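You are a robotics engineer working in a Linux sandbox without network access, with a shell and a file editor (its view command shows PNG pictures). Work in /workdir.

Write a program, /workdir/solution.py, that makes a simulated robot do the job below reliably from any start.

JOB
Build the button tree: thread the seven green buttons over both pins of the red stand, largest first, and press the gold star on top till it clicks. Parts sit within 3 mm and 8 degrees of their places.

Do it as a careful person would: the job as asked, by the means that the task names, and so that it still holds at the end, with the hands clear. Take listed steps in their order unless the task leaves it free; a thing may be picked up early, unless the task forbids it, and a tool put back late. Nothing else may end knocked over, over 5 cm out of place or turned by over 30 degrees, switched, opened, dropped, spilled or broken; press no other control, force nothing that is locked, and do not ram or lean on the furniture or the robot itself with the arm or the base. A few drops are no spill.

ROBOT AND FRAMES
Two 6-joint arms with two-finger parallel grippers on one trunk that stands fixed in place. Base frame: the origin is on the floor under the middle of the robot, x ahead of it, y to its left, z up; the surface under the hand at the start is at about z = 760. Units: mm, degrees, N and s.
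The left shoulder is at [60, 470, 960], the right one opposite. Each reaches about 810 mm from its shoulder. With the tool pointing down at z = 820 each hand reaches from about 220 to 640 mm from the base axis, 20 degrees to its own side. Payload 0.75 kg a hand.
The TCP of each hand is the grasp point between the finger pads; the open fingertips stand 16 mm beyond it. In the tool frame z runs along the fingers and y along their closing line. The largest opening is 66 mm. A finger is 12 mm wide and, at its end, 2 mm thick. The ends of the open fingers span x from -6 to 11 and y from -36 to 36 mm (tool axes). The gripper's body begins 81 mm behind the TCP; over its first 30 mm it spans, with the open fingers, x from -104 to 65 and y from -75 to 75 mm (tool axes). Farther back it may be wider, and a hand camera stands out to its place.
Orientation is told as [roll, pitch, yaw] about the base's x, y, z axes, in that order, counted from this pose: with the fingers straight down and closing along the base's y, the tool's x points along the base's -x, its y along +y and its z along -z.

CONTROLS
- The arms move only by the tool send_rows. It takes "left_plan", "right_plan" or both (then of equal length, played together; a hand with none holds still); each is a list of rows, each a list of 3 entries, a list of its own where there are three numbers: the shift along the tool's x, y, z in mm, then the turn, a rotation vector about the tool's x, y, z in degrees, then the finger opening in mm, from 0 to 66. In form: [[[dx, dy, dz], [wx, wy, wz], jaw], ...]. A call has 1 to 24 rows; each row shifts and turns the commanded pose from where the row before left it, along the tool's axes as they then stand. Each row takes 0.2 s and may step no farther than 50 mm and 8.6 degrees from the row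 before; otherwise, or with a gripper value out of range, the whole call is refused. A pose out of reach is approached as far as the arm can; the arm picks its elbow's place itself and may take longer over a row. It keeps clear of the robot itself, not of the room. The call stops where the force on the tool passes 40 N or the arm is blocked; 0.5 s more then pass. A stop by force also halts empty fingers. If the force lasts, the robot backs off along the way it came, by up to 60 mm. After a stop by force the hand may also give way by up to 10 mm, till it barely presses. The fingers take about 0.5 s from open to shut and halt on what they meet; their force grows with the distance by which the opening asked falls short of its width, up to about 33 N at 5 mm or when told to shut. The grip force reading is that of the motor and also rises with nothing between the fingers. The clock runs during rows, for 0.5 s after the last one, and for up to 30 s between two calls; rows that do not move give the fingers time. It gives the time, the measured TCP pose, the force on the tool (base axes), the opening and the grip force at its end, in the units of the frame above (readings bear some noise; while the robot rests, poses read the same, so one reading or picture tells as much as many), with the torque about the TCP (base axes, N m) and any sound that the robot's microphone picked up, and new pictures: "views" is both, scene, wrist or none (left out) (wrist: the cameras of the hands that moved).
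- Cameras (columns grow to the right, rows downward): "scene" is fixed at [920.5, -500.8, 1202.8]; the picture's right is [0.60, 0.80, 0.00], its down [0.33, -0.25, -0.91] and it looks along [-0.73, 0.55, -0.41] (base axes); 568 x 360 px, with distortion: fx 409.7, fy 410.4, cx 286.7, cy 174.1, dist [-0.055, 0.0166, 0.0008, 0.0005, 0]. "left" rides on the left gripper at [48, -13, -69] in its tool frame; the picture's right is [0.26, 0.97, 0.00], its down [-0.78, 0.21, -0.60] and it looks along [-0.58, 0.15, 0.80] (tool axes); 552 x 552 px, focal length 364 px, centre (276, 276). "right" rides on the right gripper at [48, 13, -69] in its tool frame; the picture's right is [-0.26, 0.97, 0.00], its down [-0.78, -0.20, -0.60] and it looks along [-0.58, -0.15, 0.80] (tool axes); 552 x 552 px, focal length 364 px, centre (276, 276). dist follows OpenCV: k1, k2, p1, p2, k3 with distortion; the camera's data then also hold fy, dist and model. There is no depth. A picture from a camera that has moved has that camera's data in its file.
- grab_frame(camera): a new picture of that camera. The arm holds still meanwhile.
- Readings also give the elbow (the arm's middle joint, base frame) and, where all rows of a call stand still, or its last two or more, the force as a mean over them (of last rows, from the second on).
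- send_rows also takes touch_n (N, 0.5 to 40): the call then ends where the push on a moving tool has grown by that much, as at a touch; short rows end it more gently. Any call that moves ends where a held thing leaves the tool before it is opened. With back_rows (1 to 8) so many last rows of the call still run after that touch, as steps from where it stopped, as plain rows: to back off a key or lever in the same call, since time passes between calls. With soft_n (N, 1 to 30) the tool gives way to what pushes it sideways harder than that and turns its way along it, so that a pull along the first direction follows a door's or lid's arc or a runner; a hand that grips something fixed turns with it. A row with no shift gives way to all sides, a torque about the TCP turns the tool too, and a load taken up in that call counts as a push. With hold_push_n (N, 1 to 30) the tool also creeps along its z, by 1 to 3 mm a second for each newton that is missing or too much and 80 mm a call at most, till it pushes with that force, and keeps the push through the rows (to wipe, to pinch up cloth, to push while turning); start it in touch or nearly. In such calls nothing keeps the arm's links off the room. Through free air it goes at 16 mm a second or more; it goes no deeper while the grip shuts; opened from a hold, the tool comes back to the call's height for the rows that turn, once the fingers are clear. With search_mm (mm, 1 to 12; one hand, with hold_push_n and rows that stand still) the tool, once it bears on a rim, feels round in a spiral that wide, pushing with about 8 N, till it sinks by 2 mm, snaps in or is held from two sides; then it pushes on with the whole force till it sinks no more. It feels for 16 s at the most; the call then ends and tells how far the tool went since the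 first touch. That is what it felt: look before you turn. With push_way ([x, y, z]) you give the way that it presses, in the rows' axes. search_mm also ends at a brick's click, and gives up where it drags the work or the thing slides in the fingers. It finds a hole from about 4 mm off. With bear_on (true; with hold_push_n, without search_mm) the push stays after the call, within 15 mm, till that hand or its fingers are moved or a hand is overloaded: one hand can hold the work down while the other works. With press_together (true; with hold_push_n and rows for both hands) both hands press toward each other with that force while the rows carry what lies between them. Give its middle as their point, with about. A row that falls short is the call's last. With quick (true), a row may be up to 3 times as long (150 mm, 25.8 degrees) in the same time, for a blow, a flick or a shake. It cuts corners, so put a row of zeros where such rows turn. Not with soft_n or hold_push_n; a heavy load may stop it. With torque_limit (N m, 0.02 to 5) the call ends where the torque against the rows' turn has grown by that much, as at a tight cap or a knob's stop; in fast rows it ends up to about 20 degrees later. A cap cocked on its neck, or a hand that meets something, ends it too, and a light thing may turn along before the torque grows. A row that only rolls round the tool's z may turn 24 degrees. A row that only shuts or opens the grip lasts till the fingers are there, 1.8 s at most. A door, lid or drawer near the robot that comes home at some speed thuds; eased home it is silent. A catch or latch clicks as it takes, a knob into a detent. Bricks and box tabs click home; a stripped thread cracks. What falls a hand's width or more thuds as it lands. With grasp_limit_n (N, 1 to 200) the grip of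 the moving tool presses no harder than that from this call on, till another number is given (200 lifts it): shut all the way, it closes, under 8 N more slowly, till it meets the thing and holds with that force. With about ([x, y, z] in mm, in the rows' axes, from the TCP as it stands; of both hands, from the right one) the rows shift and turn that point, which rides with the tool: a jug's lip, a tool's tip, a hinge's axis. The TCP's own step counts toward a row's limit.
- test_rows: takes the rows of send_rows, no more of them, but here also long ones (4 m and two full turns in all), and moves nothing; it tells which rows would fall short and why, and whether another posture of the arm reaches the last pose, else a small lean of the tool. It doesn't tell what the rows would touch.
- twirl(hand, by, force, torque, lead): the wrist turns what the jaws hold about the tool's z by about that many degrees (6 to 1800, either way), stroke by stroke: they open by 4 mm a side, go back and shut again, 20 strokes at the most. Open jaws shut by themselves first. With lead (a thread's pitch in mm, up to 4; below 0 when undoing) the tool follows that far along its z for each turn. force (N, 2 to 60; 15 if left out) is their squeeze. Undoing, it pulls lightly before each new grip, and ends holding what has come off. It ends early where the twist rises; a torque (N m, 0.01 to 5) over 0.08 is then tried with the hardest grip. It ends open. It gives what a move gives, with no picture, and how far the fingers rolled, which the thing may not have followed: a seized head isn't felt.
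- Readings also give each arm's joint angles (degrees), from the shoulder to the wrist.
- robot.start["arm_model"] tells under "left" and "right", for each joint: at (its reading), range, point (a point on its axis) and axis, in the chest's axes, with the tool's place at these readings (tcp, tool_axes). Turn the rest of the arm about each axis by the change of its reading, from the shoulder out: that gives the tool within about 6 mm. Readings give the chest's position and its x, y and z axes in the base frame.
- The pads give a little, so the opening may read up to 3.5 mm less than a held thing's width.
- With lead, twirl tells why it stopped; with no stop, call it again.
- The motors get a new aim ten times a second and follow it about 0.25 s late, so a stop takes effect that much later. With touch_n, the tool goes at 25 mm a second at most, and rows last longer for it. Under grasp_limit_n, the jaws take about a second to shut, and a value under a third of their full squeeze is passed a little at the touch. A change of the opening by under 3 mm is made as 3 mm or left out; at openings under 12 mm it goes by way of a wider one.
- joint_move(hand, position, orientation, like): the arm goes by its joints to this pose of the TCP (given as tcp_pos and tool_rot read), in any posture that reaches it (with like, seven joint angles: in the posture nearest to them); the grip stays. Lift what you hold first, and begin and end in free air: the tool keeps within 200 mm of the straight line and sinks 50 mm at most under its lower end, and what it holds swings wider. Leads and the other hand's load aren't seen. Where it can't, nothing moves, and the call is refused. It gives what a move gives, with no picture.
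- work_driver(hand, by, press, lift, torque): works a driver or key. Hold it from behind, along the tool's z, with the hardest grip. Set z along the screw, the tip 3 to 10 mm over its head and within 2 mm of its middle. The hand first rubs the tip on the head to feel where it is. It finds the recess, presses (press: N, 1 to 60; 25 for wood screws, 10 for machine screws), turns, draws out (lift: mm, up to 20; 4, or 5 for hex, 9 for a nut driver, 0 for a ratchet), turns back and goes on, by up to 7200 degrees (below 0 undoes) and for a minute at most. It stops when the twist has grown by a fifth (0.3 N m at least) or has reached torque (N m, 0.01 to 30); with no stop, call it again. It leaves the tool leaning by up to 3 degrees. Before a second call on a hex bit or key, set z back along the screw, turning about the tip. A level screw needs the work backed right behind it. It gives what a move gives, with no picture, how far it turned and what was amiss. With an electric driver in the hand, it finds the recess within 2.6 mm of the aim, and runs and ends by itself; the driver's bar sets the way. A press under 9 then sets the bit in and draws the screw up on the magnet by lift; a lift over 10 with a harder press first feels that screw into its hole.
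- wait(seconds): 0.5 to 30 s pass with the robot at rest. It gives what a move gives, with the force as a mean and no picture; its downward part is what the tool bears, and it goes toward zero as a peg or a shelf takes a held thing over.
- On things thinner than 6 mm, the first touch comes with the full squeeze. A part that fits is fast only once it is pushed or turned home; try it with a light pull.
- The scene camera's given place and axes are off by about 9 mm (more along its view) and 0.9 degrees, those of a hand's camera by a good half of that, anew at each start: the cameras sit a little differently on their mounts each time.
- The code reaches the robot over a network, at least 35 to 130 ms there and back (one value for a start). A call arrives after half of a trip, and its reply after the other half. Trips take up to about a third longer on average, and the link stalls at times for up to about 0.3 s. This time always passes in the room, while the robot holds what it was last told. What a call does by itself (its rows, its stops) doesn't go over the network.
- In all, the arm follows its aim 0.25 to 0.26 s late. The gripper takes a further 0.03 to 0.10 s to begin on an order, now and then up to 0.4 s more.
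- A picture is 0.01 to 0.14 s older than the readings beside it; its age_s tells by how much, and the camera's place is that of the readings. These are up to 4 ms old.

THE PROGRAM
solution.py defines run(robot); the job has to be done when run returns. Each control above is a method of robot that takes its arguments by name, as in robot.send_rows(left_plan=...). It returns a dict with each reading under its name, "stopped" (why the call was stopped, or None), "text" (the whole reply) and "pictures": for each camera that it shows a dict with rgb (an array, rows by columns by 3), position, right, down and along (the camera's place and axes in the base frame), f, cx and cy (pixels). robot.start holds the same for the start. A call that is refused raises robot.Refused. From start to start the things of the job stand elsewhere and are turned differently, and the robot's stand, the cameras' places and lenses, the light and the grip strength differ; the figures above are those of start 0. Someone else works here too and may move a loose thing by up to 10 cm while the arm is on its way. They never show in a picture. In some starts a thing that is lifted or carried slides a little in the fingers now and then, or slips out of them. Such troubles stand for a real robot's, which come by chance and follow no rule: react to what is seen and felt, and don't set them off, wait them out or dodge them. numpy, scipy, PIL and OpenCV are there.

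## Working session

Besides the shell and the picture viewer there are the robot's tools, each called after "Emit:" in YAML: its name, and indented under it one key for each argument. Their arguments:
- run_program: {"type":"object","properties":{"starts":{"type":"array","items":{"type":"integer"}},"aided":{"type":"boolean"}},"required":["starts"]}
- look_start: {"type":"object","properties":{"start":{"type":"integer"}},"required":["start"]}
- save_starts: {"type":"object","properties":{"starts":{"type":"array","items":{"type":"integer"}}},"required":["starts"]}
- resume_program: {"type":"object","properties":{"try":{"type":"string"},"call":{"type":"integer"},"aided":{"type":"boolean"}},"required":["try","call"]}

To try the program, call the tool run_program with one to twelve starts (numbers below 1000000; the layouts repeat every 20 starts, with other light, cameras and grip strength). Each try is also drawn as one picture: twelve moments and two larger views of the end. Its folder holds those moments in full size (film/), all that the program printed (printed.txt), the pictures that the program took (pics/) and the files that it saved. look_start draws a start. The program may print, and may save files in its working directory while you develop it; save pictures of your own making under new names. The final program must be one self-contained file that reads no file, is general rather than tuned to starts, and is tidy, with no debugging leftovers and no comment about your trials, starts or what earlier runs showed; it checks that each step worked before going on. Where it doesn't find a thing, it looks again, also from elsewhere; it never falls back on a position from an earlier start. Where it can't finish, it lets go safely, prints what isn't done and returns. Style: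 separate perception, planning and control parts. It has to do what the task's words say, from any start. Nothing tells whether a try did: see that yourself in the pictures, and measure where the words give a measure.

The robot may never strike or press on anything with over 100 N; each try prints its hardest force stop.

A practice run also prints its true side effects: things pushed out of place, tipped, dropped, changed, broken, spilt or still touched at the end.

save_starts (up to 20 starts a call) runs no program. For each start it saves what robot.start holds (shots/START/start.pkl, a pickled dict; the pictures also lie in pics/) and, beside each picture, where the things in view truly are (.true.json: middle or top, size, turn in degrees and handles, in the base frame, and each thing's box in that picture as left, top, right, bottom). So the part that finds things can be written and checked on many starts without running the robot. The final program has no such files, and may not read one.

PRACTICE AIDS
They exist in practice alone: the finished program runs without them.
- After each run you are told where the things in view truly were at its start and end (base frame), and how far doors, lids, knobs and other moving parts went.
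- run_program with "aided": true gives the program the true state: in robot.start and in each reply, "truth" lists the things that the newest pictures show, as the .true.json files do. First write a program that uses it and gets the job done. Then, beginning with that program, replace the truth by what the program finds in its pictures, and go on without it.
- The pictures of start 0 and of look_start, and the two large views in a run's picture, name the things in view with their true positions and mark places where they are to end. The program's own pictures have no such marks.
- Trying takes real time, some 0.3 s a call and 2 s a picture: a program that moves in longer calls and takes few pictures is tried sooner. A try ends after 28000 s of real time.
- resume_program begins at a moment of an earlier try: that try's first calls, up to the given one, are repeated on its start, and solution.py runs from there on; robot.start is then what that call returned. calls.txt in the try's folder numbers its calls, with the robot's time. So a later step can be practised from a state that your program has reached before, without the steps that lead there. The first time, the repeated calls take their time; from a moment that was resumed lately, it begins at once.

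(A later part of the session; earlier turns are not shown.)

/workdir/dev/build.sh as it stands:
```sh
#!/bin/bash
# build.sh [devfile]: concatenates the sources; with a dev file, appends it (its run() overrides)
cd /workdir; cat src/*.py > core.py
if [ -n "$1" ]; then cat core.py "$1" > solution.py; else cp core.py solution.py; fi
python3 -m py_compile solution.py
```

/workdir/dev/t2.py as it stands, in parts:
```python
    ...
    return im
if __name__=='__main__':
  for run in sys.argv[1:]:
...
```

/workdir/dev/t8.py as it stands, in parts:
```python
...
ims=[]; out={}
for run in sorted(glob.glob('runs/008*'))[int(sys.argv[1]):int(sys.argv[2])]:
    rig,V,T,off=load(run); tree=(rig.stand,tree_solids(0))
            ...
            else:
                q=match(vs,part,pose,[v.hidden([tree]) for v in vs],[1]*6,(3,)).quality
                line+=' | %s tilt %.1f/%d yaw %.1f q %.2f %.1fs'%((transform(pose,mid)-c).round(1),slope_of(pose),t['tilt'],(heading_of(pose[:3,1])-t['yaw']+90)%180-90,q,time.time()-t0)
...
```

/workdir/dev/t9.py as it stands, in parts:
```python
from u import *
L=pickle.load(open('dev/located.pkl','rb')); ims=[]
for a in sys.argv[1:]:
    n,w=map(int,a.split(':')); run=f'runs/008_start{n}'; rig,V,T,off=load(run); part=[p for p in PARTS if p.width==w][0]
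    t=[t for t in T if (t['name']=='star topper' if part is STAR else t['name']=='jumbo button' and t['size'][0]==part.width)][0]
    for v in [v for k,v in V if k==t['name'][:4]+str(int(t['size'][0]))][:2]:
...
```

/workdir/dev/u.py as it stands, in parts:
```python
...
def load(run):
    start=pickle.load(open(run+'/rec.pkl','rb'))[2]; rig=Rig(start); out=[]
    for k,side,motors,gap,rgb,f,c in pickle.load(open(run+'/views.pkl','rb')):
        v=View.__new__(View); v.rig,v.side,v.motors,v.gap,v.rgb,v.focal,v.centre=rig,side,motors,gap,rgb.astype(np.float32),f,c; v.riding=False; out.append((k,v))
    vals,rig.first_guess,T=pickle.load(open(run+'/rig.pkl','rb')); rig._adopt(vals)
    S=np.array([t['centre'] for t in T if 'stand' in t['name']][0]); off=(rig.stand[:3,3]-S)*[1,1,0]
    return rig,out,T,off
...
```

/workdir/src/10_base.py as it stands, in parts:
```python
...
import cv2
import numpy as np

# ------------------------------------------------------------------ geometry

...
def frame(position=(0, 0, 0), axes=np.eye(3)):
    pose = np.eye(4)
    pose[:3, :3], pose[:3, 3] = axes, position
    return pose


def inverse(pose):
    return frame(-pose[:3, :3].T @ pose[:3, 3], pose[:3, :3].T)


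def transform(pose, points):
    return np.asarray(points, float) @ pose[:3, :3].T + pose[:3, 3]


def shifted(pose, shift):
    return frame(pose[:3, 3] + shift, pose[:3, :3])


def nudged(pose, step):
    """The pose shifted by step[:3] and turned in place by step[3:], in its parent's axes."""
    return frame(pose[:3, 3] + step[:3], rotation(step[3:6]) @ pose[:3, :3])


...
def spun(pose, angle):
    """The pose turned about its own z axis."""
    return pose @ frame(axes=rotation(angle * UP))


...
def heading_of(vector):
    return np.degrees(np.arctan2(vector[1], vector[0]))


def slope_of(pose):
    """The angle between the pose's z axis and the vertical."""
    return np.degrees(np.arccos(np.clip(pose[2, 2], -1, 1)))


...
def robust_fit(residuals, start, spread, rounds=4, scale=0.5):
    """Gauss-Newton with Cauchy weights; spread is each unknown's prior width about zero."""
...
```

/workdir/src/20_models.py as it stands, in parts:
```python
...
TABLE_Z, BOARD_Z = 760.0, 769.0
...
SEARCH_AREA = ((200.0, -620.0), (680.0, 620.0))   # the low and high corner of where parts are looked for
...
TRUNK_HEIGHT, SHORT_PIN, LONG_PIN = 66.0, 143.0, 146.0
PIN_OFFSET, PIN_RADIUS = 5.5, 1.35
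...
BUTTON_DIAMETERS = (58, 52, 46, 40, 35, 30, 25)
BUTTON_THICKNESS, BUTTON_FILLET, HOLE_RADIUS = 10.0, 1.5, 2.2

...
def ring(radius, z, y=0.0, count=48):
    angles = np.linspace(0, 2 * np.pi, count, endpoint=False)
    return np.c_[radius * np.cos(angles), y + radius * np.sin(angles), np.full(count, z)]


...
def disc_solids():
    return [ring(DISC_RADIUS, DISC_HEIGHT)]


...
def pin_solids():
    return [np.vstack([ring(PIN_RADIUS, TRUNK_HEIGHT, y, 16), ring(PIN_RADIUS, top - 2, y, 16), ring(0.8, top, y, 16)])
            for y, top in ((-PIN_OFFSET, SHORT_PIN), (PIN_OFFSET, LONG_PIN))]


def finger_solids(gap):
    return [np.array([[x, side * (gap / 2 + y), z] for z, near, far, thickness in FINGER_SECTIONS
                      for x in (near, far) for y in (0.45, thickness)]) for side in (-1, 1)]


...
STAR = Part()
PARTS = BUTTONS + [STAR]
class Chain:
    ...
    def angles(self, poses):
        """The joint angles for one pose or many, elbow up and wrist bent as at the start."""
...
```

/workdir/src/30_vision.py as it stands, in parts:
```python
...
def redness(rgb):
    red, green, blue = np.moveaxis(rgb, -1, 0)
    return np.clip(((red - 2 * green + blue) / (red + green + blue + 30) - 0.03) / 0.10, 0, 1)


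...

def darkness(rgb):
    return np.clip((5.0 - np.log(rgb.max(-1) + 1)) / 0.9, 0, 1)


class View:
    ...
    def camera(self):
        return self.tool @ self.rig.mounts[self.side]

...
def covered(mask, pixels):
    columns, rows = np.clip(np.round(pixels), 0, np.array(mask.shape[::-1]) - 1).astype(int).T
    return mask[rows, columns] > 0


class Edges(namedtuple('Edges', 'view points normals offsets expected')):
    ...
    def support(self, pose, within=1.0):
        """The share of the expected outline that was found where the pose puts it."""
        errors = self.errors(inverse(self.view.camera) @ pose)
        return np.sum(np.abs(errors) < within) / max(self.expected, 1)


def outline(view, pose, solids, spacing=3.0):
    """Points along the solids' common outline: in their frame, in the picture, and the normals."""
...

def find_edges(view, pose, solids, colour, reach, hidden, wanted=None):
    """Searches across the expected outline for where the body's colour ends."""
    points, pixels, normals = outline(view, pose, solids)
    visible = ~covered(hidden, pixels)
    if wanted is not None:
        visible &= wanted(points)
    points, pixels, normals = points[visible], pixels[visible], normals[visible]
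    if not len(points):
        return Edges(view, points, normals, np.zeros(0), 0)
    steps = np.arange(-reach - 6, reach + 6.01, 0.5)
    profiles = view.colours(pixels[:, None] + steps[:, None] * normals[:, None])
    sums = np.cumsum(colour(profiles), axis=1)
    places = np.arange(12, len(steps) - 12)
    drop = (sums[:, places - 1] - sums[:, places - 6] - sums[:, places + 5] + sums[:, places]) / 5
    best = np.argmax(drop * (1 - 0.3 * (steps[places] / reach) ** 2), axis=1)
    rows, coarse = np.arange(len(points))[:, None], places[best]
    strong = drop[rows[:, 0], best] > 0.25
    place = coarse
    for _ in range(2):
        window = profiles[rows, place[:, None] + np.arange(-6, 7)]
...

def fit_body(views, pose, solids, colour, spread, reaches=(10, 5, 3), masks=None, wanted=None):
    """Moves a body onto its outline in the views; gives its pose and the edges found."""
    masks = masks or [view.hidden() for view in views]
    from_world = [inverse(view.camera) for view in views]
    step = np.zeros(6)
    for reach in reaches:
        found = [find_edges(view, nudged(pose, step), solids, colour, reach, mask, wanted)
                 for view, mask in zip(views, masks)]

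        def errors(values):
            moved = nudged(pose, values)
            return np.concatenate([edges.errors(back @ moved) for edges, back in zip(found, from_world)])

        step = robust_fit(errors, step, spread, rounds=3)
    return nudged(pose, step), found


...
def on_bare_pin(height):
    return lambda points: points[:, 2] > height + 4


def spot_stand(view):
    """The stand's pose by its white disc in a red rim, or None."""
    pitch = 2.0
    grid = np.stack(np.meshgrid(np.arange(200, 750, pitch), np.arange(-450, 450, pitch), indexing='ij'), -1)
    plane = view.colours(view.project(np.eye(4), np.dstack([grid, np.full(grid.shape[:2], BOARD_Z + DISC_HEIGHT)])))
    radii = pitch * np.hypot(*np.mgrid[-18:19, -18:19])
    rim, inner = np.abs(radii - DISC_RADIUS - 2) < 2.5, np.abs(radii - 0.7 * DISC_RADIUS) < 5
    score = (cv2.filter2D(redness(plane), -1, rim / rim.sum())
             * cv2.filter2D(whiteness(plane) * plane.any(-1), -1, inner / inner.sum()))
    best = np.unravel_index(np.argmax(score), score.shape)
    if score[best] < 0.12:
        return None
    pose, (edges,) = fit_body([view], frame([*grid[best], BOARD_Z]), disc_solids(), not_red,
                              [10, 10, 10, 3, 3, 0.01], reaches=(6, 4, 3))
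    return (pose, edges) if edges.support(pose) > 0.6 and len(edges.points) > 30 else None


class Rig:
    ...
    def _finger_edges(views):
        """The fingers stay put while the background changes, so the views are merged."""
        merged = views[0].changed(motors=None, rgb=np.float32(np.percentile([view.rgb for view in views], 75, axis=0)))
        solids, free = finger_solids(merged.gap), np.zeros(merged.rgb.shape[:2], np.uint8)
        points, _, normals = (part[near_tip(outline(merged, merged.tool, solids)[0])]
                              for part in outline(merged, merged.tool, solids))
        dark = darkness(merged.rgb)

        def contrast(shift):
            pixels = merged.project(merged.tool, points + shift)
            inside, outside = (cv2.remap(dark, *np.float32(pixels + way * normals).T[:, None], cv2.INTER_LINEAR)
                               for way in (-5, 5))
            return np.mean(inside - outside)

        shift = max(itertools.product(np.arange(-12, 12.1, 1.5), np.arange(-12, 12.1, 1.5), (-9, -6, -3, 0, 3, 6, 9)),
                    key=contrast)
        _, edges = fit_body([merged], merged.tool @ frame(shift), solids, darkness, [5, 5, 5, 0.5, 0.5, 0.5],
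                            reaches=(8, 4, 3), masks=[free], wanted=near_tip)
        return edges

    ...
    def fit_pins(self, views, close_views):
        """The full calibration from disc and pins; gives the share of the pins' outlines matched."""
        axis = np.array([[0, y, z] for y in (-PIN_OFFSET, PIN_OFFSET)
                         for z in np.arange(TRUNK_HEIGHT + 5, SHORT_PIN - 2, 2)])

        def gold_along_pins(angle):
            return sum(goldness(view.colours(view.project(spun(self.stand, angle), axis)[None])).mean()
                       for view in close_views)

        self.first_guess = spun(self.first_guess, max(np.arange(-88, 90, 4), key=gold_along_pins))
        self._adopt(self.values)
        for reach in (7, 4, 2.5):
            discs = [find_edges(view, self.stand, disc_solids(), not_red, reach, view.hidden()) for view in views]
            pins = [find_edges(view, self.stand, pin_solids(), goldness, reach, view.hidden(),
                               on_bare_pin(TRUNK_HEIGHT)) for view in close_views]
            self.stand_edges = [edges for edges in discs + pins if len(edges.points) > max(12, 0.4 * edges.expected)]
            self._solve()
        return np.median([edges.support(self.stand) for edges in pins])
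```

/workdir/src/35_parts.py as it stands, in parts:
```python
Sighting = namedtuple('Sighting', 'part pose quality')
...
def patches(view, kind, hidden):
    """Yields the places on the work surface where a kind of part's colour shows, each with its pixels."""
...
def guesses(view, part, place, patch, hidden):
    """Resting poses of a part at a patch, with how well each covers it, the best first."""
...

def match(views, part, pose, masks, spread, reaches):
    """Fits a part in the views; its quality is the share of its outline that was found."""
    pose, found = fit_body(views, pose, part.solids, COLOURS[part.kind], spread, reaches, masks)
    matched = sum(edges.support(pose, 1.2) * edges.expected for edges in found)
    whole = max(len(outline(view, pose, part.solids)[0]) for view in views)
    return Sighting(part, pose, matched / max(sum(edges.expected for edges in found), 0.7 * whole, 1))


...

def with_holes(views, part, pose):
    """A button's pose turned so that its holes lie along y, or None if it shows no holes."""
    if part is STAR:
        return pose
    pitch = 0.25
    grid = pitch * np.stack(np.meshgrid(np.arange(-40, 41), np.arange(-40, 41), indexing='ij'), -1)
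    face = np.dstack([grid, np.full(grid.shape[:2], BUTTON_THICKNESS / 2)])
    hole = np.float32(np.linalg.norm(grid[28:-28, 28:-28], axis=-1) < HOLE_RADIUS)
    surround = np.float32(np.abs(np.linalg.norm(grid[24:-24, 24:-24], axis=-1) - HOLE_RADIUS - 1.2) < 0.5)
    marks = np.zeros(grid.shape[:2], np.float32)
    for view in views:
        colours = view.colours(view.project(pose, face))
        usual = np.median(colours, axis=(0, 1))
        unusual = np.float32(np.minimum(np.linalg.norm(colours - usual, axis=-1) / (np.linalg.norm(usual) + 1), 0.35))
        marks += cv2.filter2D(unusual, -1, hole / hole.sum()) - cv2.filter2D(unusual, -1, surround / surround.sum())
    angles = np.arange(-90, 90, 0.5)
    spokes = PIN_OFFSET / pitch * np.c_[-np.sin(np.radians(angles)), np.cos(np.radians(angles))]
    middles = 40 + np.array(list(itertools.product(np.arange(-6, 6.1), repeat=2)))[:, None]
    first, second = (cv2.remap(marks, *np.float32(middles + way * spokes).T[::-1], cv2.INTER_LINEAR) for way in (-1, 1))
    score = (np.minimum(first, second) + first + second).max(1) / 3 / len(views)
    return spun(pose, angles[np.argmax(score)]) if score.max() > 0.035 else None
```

View /workdir/dev/m.png

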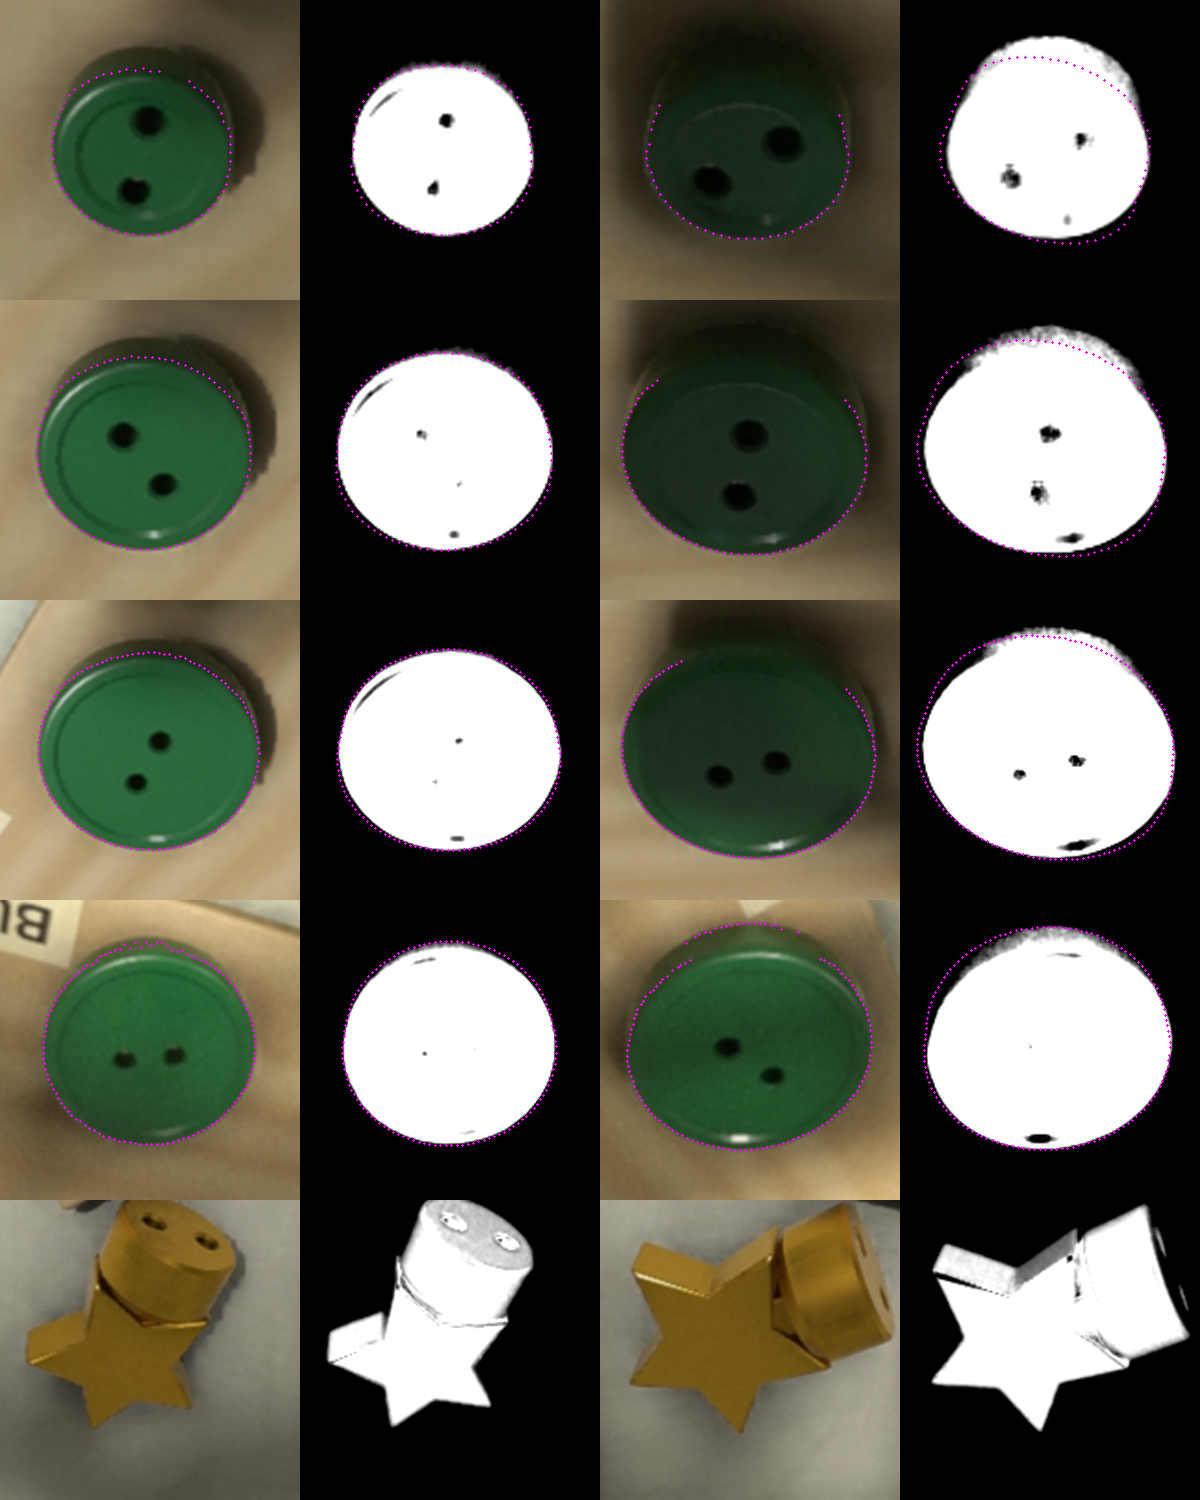

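```bash
cd /workdir; python3 - <<'E'
p='/workdir/src/30_vision.py'; s=open(p).read()
a=s.index("def find_edges("); b=s.index("    if not len(points):\n        return Edges")
s=s[:a]+'''Feature = namedtuple('Feature', 'solids colour wanted', defaults=[None])    # wanted picks points of the outline


def find_edges(view, pose, feature, reach, hidden):
    """Searches across a feature's expected outline for where its colour ends."""
    points, pixels, normals = outline(view, pose, feature.solids)
    visible = ~covered(hidden, pixels)
    if feature.wanted:
        visible &= feature.wanted(points)
    points, pixels, normals = points[visible], pixels[visible], normals[visible]
'''+s[b:]
s=s.replace("np.cumsum(colour(profiles), axis=1)","np.cumsum(feature.colour(profiles), axis=1)")
a=s.index("def fit_body("); b=s.index("def spot_stand(")
s=s[:a]+'''def fit_body(views, pose, features, spread, reaches, masks=None):
    """Moves a body onto its features' outlines in the views; gives its pose and the edges found."""
    masks = masks or [view.hidden() for view in views]
    from_world = [inverse(view.camera) for view in views for _ in features]
    step = np.zeros(6)
    for reach in reaches:
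        found = [find_edges(view, nudged(pose, step), feature, reach, mask)
                 for view, mask in zip(views, masks) for feature in features]

        def errors(values):
            moved = nudged(pose, values)
            return np.concatenate([edges.errors(back @ moved) for edges, back in zip(found, from_world)])

        step = robust_fit(errors, step, spread, rounds=3)
    return nudged(pose, step), found


DISC = Feature(disc_solids(), lambda rgb: 1 - redness(rgb))
PINS = Feature(pin_solids(), goldness, lambda points: points[:, 2] > TRUNK_HEIGHT + 4)


'''+s[b:]
s=s.replace('''disc_solids(), not_red,
                              [10, 10, 10, 3, 3, 0.01], reaches=(6, 4, 3))''','''[DISC], [10, 10, 10, 3, 3, 0.01], (6, 4, 3))''')
a=s.index("        solids, free = finger_solids("); b=s.index("        dark = darkness(merged.rgb)")
s=s[:a]+'''        tips = Feature(finger_solids(merged.gap), darkness, lambda points: points[:, 2] > -8)
        points, _, normals = outline(merged, merged.tool, tips.solids)
        points, normals = points[tips.wanted(points)], normals[tips.wanted(points)]
'''+s[b:]
s=s.replace('''        _, edges = fit_body([merged], merged.tool @ frame(shift), solids, darkness, [5, 5, 5, 0.5, 0.5, 0.5],
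                            reaches=(8, 4, 3), masks=[free], wanted=near_tip)
        return edges''','''        return fit_body([merged], frame(shift), [tips], [5, 5, 5, 0.5, 0.5, 0.5], (8, 4, 3), [merged.mask([])])[1]''')
s=s.replace("self.stand, disc_solids(), not_red, reach,","self.stand, DISC, reach,").replace('''self.stand, pin_solids(), goldness, reach, view.hidden(),
                               on_bare_pin(TRUNK_HEIGHT)) for''','''self.stand, PINS, reach, view.hidden()) for''')
s=s.replace('''def darkness(rgb):''','''def dimness(rgb):
    return -np.log(rgb.max(-1) + 8)


def darkness(rgb):''')
open(p,'w').write(s)

p='/workdir/src/35_parts.py'; s=open(p).read()
a=s.index("def match("); b=s.index("def with_holes(")
s=s[:a]+'''def silhouette(part):
    """A button's glossy side mirrors what it lies on, so only the edge of its face is trusted."""
    if part is STAR:
        return Feature(part.solids, goldness)
    return Feature(part.solids, greenness, lambda points: points[:, 2] > 2)


def holes(part):
    z = HOLE_DEPTH if part is STAR else BUTTON_THICKNESS / 2 - HOLE_DEPTH
    return [Feature([ring(HOLE_RADIUS, z, y)], dimness) for y in (-PIN_OFFSET, PIN_OFFSET)]


def match(views, part, pose, features, spread, reaches, masks):
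    """Fits a part in the views; its quality is the share of its outline that was found."""
    pose, found = fit_body(views, pose, features, spread, reaches, masks)
    matched = sum(edges.support(pose, 1.2) * edges.expected for edges in found)
    least = 0.4 * max(len(outline(view, pose, part.solids)[0]) for view in views)
    return Sighting(part, pose, matched / max(sum(edges.expected for edges in found), least, 1))


def refine(views, part, pose, spread, masks, reaches=(12, 6, 3)):
    """The part fitted from a rough pose: by its outline, then a button by its holes too."""
    features = [Feature(part.solids, COLOURS[part.kind])]
    seen = match(views, part, pose, features, spread, reaches, masks)
    if part is STAR:
        return seen
    pose = with_holes(views, seen.pose)
    if pose is None:
        return seen._replace(quality=0.0)
    return match(views, part, pose, [silhouette(part), *holes(part)], spread, (5, 3, 2.5), masks)


def glimpses(view, kind, tree):
    """Yields what looks like a part from afar, with its size as a share of that part's."""
    hidden, eye = view.hidden([tree]), view.camera[:3, 3]
    for place, patch in patches(view, kind, hidden):
        if np.all((place[:2] > SEARCH_AREA[0]) & (place[:2] < SEARCH_AREA[1])):
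            cover, pose, part = max(((*guesses(view, part, place, patch, hidden)[0], part) for part in PARTS
                                     if part.kind == kind), key=lambda guess: guess[0])
            if cover > 0.55:
                seen = match([view], part, pose, [Feature(part.solids, COLOURS[kind])], [30, 30, 30, 8, 8, 12],
                             (6, 4, 2.5), [hidden])
                ray = transform(seen.pose, part.middle) - eye
                size = (BOARD_Z + 5 - eye[2]) / ray[2]
                whole = np.mean(~covered(hidden, outline(view, seen.pose, part.solids)[1]))
                yield seen._replace(pose=shifted(seen.pose, (size - 1) * ray), quality=seen.quality * whole), size


def survey_parts(views, parts, tree):
    """Rough poses of those of the parts that show in views from afar."""
    things = []
    for seen, size in sorted((glimpse for view in views for kind in COLOURS for glimpse in glimpses(view, kind, tree)),
                             key=lambda glimpse: -glimpse[0].quality):
        if seen.quality > 0.4 and all(np.linalg.norm((seen.pose - other.pose)[:2, 3]) > 22 for other, _ in things):
            things.append((seen, size * seen.part.width))
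    gains = np.array([[max(0.0, seen.quality - (np.log(width / part.width) / 0.2) ** 2) * (seen.part.kind == part.kind)
                       for seen, width in things] for part in parts]).reshape(len(parts), -1)
    return {parts[row]: things[column][0].pose for row, column in zip(*linear_sum_assignment(gains, maximize=True))
            if gains[row, column] > 0}


def locate(views, part, near, tree):
    """The pose of a loose part near a place, from close views of it, or None."""
    masks, best = [view.hidden([tree]) for view in views], Sighting(part, None, 0.7)
    for view, hidden in zip(views, masks):
        for place, patch in patches(view, part.kind, hidden):
            for cover, pose in guesses(view, part, place, patch, hidden)[:3]:
                if cover > 0.5 and np.linalg.norm((place - near)[:2]) < 130 and best.quality < 0.9:
                    seen = refine(views, part, pose, [10, 10, 6, 15, 15, 15], masks, (18, 10, 5, 3))
                    if seen.quality > best.quality and abs(transform(seen.pose, part.middle)[2] - BOARD_Z - 5) < 14:
                        best = seen
    return best.pose


'''+s[b:]
s=s.replace('''def with_holes(views, part, pose):''','def with_holes(views, pose):').replace('''    if part is STAR:
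        return pose
    pitch''','    pitch')
s=s.replace('''np.arange(-40, 41), np.arange(-40, 41)''','''np.arange(-48, 49), np.arange(-48, 49)''').replace("grid[28:-28, 28:-28]","grid[36:-36, 36:-36]").replace("grid[24:-24, 24:-24]","grid[32:-32, 32:-32]")
s=s.replace("np.arange(-90, 90, 0.5)","np.arange(-90, 90, 2.0)").replace("middles = 40 + np.array(list(itertools.product(np.arange(-6, 6.1), repeat=2)))[:, None]","middles = np.array(list(itertools.product(np.arange(-10, 10.1), repeat=2)))")
s=s.replace("np.float32(middles + way * spokes)","np.float32(48 + middles[:, None] + way * spokes)")
a=s.index("    score = (np.minimum(first")
s=s[:a]+'''    score = (np.minimum(first, second) + first + second) / 3 / len(views)
    angle, middle = np.unravel_index(np.argmax(score), score.shape)
    return spun(pose @ frame([*pitch * middles[middle], 0]), angles[angle]) if score.max() > 0.03 else None


'''
open(p,'w').write(s)
p='/workdir/src/10_base.py'; s=open(p).read()
s=s.replace("import numpy as np\n","import numpy as np\nfrom scipy.optimize import linear_sum_assignment\n")
open(p,'w').write(s)
p='/workdir/src/20_models.py'; s=open(p).read()
s=s.replace("BUTTON_THICKNESS, BUTTON_FILLET, HOLE_RADIUS = 10.0, 1.5, 2.2","BUTTON_THICKNESS, BUTTON_FILLET = 10.0, 1.5\nHOLE_RADIUS, HOLE_DEPTH = 2.2, 0.3    # of the dark spot that a hole shows as")
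open(p,'w').write(s)
p='/workdir/dev/t8.py'; s=open(p).read()
s=s.replace("q=match(vs,part,pose,[v.hidden([tree]) for v in vs],[1]*6,(3,)).quality","q=refine(vs,part,pose,[1]*6,[v.hidden([tree]) for v in vs],(3,)).quality")
open(p,'w').write(s)
E
dev/build.sh; python3 dev/t8.py 0 7
```

```text
runs/008_start0 survey 1.8s
58 [-1. -1.  0.] | [-1.1  1.   0.2] tilt 1.1/0 yaw 0.2 q 0.99 0.3s
52 [-5.  0.  3.] | [ 0.  -0.2 -0.2] tilt 12.6/13 yaw 0.2 q 0.94 0.2s
46 [-0.  0.  0.] | [ 0.1 -0.1 -0.3] tilt 1.5/0 yaw 0.5 q 1.00 0.2s
40 [-1.  0.  0.] | [-0.2 -0.1  0.4] tilt 1.6/0 yaw 0.1 q 0.94 0.2s
35 [-2.  0.  0.] | [-2.4  1.2  0.4] tilt 1.5/0 yaw -0.6 q 0.99 0.2s
30 [-4. -0.  1.]
25 [-1. -0.  0.] | [ 0.4  0.3 -0.4] tilt 3.0/0 yaw -1.3 q 0.95 0.2s
24 [ 1. -2. -6.] NOT LOCATED
runs/008_start14 survey 1.7s
58 [-4.  1.  0.] | [-5.5 -1.8 -1.5] tilt 1.4/0 yaw 0.9 q 0.92 0.2s
52 [-0.  4.  2.] | [-0.7  1.7  0.4] tilt 16.5/16 yaw -0.4 q 0.96 0.3s
46 [2. 1. 0.] | [ 1.8  0.6 -2.2] tilt 1.4/0 yaw -0.2 q 0.97 0.2s
40 [-1.  1.  0.] | [-0.9  0.6 -0.1] tilt 1.9/0 yaw -0.2 q 0.96 0.4s
35 [-4.  0.  0.] | [-1.6 -1.4 -0.9] tilt 1.6/0 yaw -0.6 q 0.90 0.2s
30 [-4.  1.  0.] | [-2.9 -1.6 -0.8] tilt 3.5/0 yaw -0.3 q 0.99 0.3s
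25 [1. 1. 0.] | [ 0.2  0.8 -0.2] tilt 1.8/0 yaw -0.9 q 0.98 0.2s
24 [-11.   4.   4.] NOT LOCATED
runs/008_start17 survey 1.9s
58 [-1. -1.  0.] | [-1.1 -0.1  0.5] tilt 1.5/0 yaw -0.6 q 1.00 0.2s
52 [0. 0. 0.] | [0.3 0.6 1.5] tilt 18.9/20 yaw 0.6 q 1.00 0.3s
46 [ 0. -0.  0.] | [ 0.4 -0.1  0.8] tilt 1.3/0 yaw -0.2 q 0.98 0.3s
40 [-1.  1.  3.] | [-0.2  0.9  1. ] tilt 17.4/17 yaw -0.4 q 0.88 1.2s
35 [-3. -0.  3.] | [0.1 0.3 0.3] tilt 19.4/21 yaw 0.0 q 0.95 0.3s
30 [1. 2. 0.] | [-0.  -0.2  0.8] tilt 2.0/0 yaw -0.2 q 0.99 0.5s
25 [0. 1. 0.] | [-0.1  0.4  1.1] tilt 3.6/0 yaw -1.4 q 0.99 0.3s
24 [-1.  1.  3.] NOT LOCATED
runs/008_start2 survey 1.9s
58 [-0. -0.  0.] | [-0.9  0.  -0.6] tilt 1.3/0 yaw -0.1 q 1.00 0.2s
52 [-1.  2.  0.] | [1.  1.2 0.5] tilt 1.6/0 yaw -0.6 q 1.00 0.2s
46 [-1. -1.  0.] | [ 0.1 -1.9  1.3] tilt 1.7/0 yaw 0.4 q 1.00 0.2s
40 [-1.  0.  0.] | [-1.3  0.3  0.4] tilt 2.1/0 yaw -0.3 q 0.97 0.2s
35 [-1.  1.  0.] | [-0.9  0.9 -0.1] tilt 2.1/0 yaw -0.3 q 0.97 0.2s
30 [-3. -0.  2.] | [-2.1 -1.  -0.2] tilt 32.2/34 yaw -0.5 q 0.96 0.1s
25 [-1.  2.  0.] | [1.  0.  1.6] tilt 3.9/0 yaw -1.4 q 0.94 0.2s
24 [-2.  1. -2.] NOT LOCATED
runs/008_start3 survey 1.2s
58 [-0. -0.  0.] | [-0.6 -0.2  0.3] tilt 1.0/0 yaw -0.3 q 1.00 0.2s
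52 [-1.  0.  0.] | [-1.2  0.3  0.4] tilt 0.9/0 yaw 0.3 q 1.00 0.2s
46 [-1. -0.  0.] | [-0.9 -0.5  0.6] tilt 1.4/0 yaw 0.1 q 1.00 0.3s
40 [-1. -1.  1.] | [-0.3 -1.7  0.8] tilt 25.5/25 yaw 0.5 q 0.92 0.3s
35 [-1.  0.  0.] | [-0.7 -0.2  0.3] tilt 2.1/0 yaw 0.3 q 0.99 0.3s
30 [-3. -1.  3.] | [-0.   0.2 -0.5] tilt 25.7/28 yaw -0.7 q 0.97 0.1s
25 [-1.  0.  0.] | [-1.1 -0.1  0.2] tilt 2.7/0 yaw -0.2 q 1.00 0.2s
24 [ 1. -1. -1.] NOT LOCATED
runs/008_start6 survey 2.0s
58 [ 2. -0.  0.] NOT LOCATED
52 [-0.  0.  0.] | [-0.2 -0.4  1.2] tilt 1.1/0 yaw -0.0 q 0.97 0.2s
46 [0. 1. 0.] | [-0.3  0.1  1.6] tilt 1.4/0 yaw -0.1 q 0.99 0.2s
40 [2. 1. 0.] | [ 0.9 -1.2  1.9] tilt 2.8/0 yaw 0.4 q 0.99 0.3s
35 [-0.  1.  0.] | [-0.4  0.1  1.5] tilt 1.7/0 yaw 0.4 q 1.00 0.3s
30 [ 1. -1.  0.] | [ 1.  -2.8 -0.2] tilt 4.4/0 yaw 1.0 q 1.00 0.2s
25 [-1.  1.  2.] | [-0.5  0.5  2.1] tilt 37.6/40 yaw -3.6 q 0.81 0.6s
24 [-0.  1.  0.] NOT LOCATED
runs/008_start9 survey 1.3s
58 [-2. -3.  0.] | [-1.1 -2.1 -0.2] tilt 1.2/0 yaw 1.2 q 1.00 0.2s
52 [-6. -1.  0.] | [-6.3  2.  -0.5] tilt 1.3/0 yaw 0.7 q 0.98 0.3s
46 [-5. -5.  3.] | [-3.1 -3.8 -0.6] tilt 15.6/15 yaw 0.8 q 0.93 0.2s
40 [ 7. -4.  0.] | [ 6.2 -2.8  0. ] tilt 2.3/0 yaw 1.6 q 1.00 0.1s
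35 [-4.  2.  0.] | [-3.9  2.6  0.5] tilt 1.5/0 yaw 0.9 q 0.97 0.2s
30 [ 4. -1.  0.] | [4.7 0.3 0.2] tilt 2.0/0 yaw -0.3 q 0.99 0.2s
25 [-7. -2.  0.] | [-8.2  0.9 -0.9] tilt 3.6/0 yaw 0.2 q 0.95 0.3s
24 MISSING | [ 2.8  2.4 -4.5] tilt 110.4/112 yaw 0.8 q 0.74 0.1s
```

```bash
cd /workdir; cat > dev/dims.py <<'E'
from u import *
from scipy.optimize import least_squares
def bary(points,Vx):
    out=[]; a=Vx[:,None]; ab=Vx[None]-a; L=np.sum(ab*ab,-1)+1e-9
    for p in points:
        t=np.clip(np.sum((p-a)*ab,-1)/L,0,1); e=np.linalg.norm(a+t[...,None]*ab-p,axis=-1)+1e-7*L; i,j=np.unravel_index(np.argmin(e),e.shape); out.append((i,j,t[i,j]))
    o=np.array(out).reshape(-1,3); return o[:,0].astype(int),o[:,1].astype(int),o[:,2:]
def fitdims(items,feat,d,prior,names,reaches=(5,3,2.5)):
    # items: [views,pose,spread,key]; feat(d,key,view,pose)->features
    d=np.array(d,float); d0=d.copy()
    for reach in reaches:
        E=[]
        for n,(vs,pose,sp,key) in enumerate(items):
            for v in vs:
                h=v.hidden()
                for k,f in enumerate(feat(d,key)):
                    if isinstance(key,str) and k>0 and transform(inverse(pose),v.camera[:3,3])[2]>-25: continue
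                    e=find_edges(v,pose,f,reach,h)
                    if len(e.points): E.append((n,k,e,bary(e.points,np.vstack(f.solids)),inverse(v.camera)))
        def res(x,raw=False):
            dd=x[:len(d)]; so={key:[np.vstack(f.solids) for f in feat(dd,key)] for key in {i[3] for i in items}}
            P=[nudged(it[1],x[len(d)+6*n:][:6]) for n,it in enumerate(items)]; out=[]
            for n,k,e,(i,j,t),back in E:
                s=so[items[n][3]][k]; out.append(e._replace(points=s[i]*(1-t)+s[j]*t).errors(back@P[n]))
            if raw: return out,P
            o=np.concatenate(out)/0.4; o=np.sign(o)*np.sqrt(np.log1p(o*o))
            return np.r_[o,(dd-d0)/prior,np.concatenate([x[len(d)+6*n:][:6]/it[2] for n,it in enumerate(items)])]
        s=least_squares(res,np.r_[d,np.zeros(6*len(items))],max_nfev=8,x_scale='jac'); d=s.x[:len(d)]; o,P=res(s.x,True)
        for it,p in zip(items,P): it[1]=p
        print(dict(zip(names.split(),np.round(d,2).tolist())),[round(1.48*np.median(np.abs(np.concatenate([q for q,e in zip(o,E) if e[1]==k]))),2) for k in sorted({e[1] for e in E})])
    return d
if __name__=='__main__':
    L=pickle.load(open('dev/located.pkl','rb')); B=[]; S=[]
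    for run in sorted(glob.glob('runs/008*')):
        rig,V,T,off=load(run)
        for t in T:
            vs=[v for k,v in V if k==t['name'][:4]+str(int(t['size'][0]))]; w=int(t['size'][0])
            if t['name']=='jumbo button' and t['tilt']==0 and (run,w) in L and w in(25,35,52) and len(vs)==2:
                p=L[run,w]; B.append([vs,spun(frame(p[:3,3]),heading_of(p[:3,0])),np.array([5,5,5,.05,.05,3]),w])
            if t['name']=='star topper' and len(vs)>1:
                ms=[v.hidden() for v in vs]; pl,pa=min(patches(vs[0],'star',ms[0]),key=lambda q:np.linalg.norm(q[0]-t['centre']))
                s=max((refine(vs,STAR,g[1],[10,10,6,15,15,15],ms,(18,10,5,3)) for g in guesses(vs[0],STAR,pl,pa,ms[0])[:4]),key=lambda s:s.quality); print(run,round(s.quality,2),slope_of(s.pose),t['tilt'])
                S.append([vs,s.pose,np.array([5.]*6),'star'])
        del V
    def fb(d,w):
        r,h=w/2+d[0]-d[1],5-d[1]
        sol=[np.vstack([ring(r+d[1]*np.cos(a),s*(h+d[1]*np.sin(a))) for s in(-1,1) for a in np.linspace(0,np.pi/2,4)])]
        return [Feature(sol,greenness,lambda p:p[:,2]>2)]+[Feature([ring(d[2],5-d[3],y*d[4],24)],dimness) for y in(-1,1)]
    fitdims(B,fb,[0,1.5,2.2,0.8,5.5],np.array([1,1,1,1,1]),'dr fillet holer depth off')
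    def fs(d,_):
        ang=np.radians(np.arange(10)*36); rad=np.tile([d[0],d[1]],5); c=np.c_[np.zeros(10),rad*np.sin(ang),d[2]+rad*np.cos(ang)]; half=np.array([d[3]/2,0,0])
        arms=[np.vstack([c[[k-1,k,k+1]],[0,0,d[2]]]) for k in range(0,10,2)]
        return [Feature([np.vstack([a-half,a+half]) for a in arms]+[np.vstack([ring(d[4]-d[5],0),ring(d[4],d[5]),ring(d[4],d[6]),ring(d[4]-d[7],d[6]+d[7])])],goldness)]+[Feature([ring(d[8],d[9],y*d[10],24)],dimness) for y in(-1,1)]
    fitdims(S,fs,[21,9.5,29,10,12,1,12,2,1.8,0.8,5.5],np.array([3]*11),'outer inner mid thick hubr ch top ch2 holer holez off',(6,4,3,2.5))
E
time python3 dev/dims.py
```

```text
runs/008_start0 0.61 98.14540413600446 99
runs/008_start14 0.54 96.54650131347178 99
runs/008_start17 0.66 97.512723231502 99
runs/008_start2 0.58 110.72269407758677 112
runs/008_start3 0.58 89.21271107601711 90
runs/008_start6 0.61 84.58768178070635 85
{'dr': -0.1, 'fillet': 0.77, 'holer': 2.19, 'depth': 0.68, 'off': 5.49} [np.float64(0.29), np.float64(0.47), np.float64(0.49)]
{'dr': -0.11, 'fillet': 0.8, 'holer': 2.19, 'depth': 0.7, 'off': 5.49} [np.float64(0.26), np.float64(0.52), np.float64(0.48)]
{'dr': -0.1, 'fillet': 0.82, 'holer': 2.2, 'depth': 0.7, 'off': 5.49} [np.float64(0.25), np.float64(0.49), np.float64(0.5)]
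{'outer': 20.3, 'inner': 10.27, 'mid': 29.01, 'thick': 10.94, 'hubr': 11.79, 'ch': 0.48, 'top': 10.67, 'ch2': 3.02, 'holer': 1.94, 'holez': 0.27, 'off': 5.49} [np.float64(0.58), np.float64(0.49), np.float64(0.57)]
{'outer': 20.3, 'inner': 10.22, 'mid': 29.03, 'thick': 11.09, 'hubr': 11.78, 'ch': 0.48, 'top': 10.68, 'ch2': 3.02, 'holer': 1.98, 'holez': 0.26, 'off': 5.5} [np.float64(0.53), np.float64(0.54), np.float64(0.58)]
{'outer': 20.31, 'inner': 10.22, 'mid': 29.02, 'thick': 11.09, 'hubr': 11.79, 'ch': 0.48, 'top': 10.65, 'ch2': 3.04, 'holer': 1.99, 'holez': 0.28, 'off': 5.5} [np.float64(0.5), np.float64(0.52), np.float64(0.53)]
{'outer': 20.31, 'inner': 10.23, 'mid': 29.03, 'thick': 11.08, 'hubr': 11.8, 'ch': 0.49, 'top': 10.67, 'ch2': 3.03, 'holer': 2.0, 'holez': 0.29, 'off': 5.51} [np.float64(0.5), np.float64(0.52), np.float64(0.47)]
real	2m5.266s
user	2m9.750s
sys	0m0.544s
```

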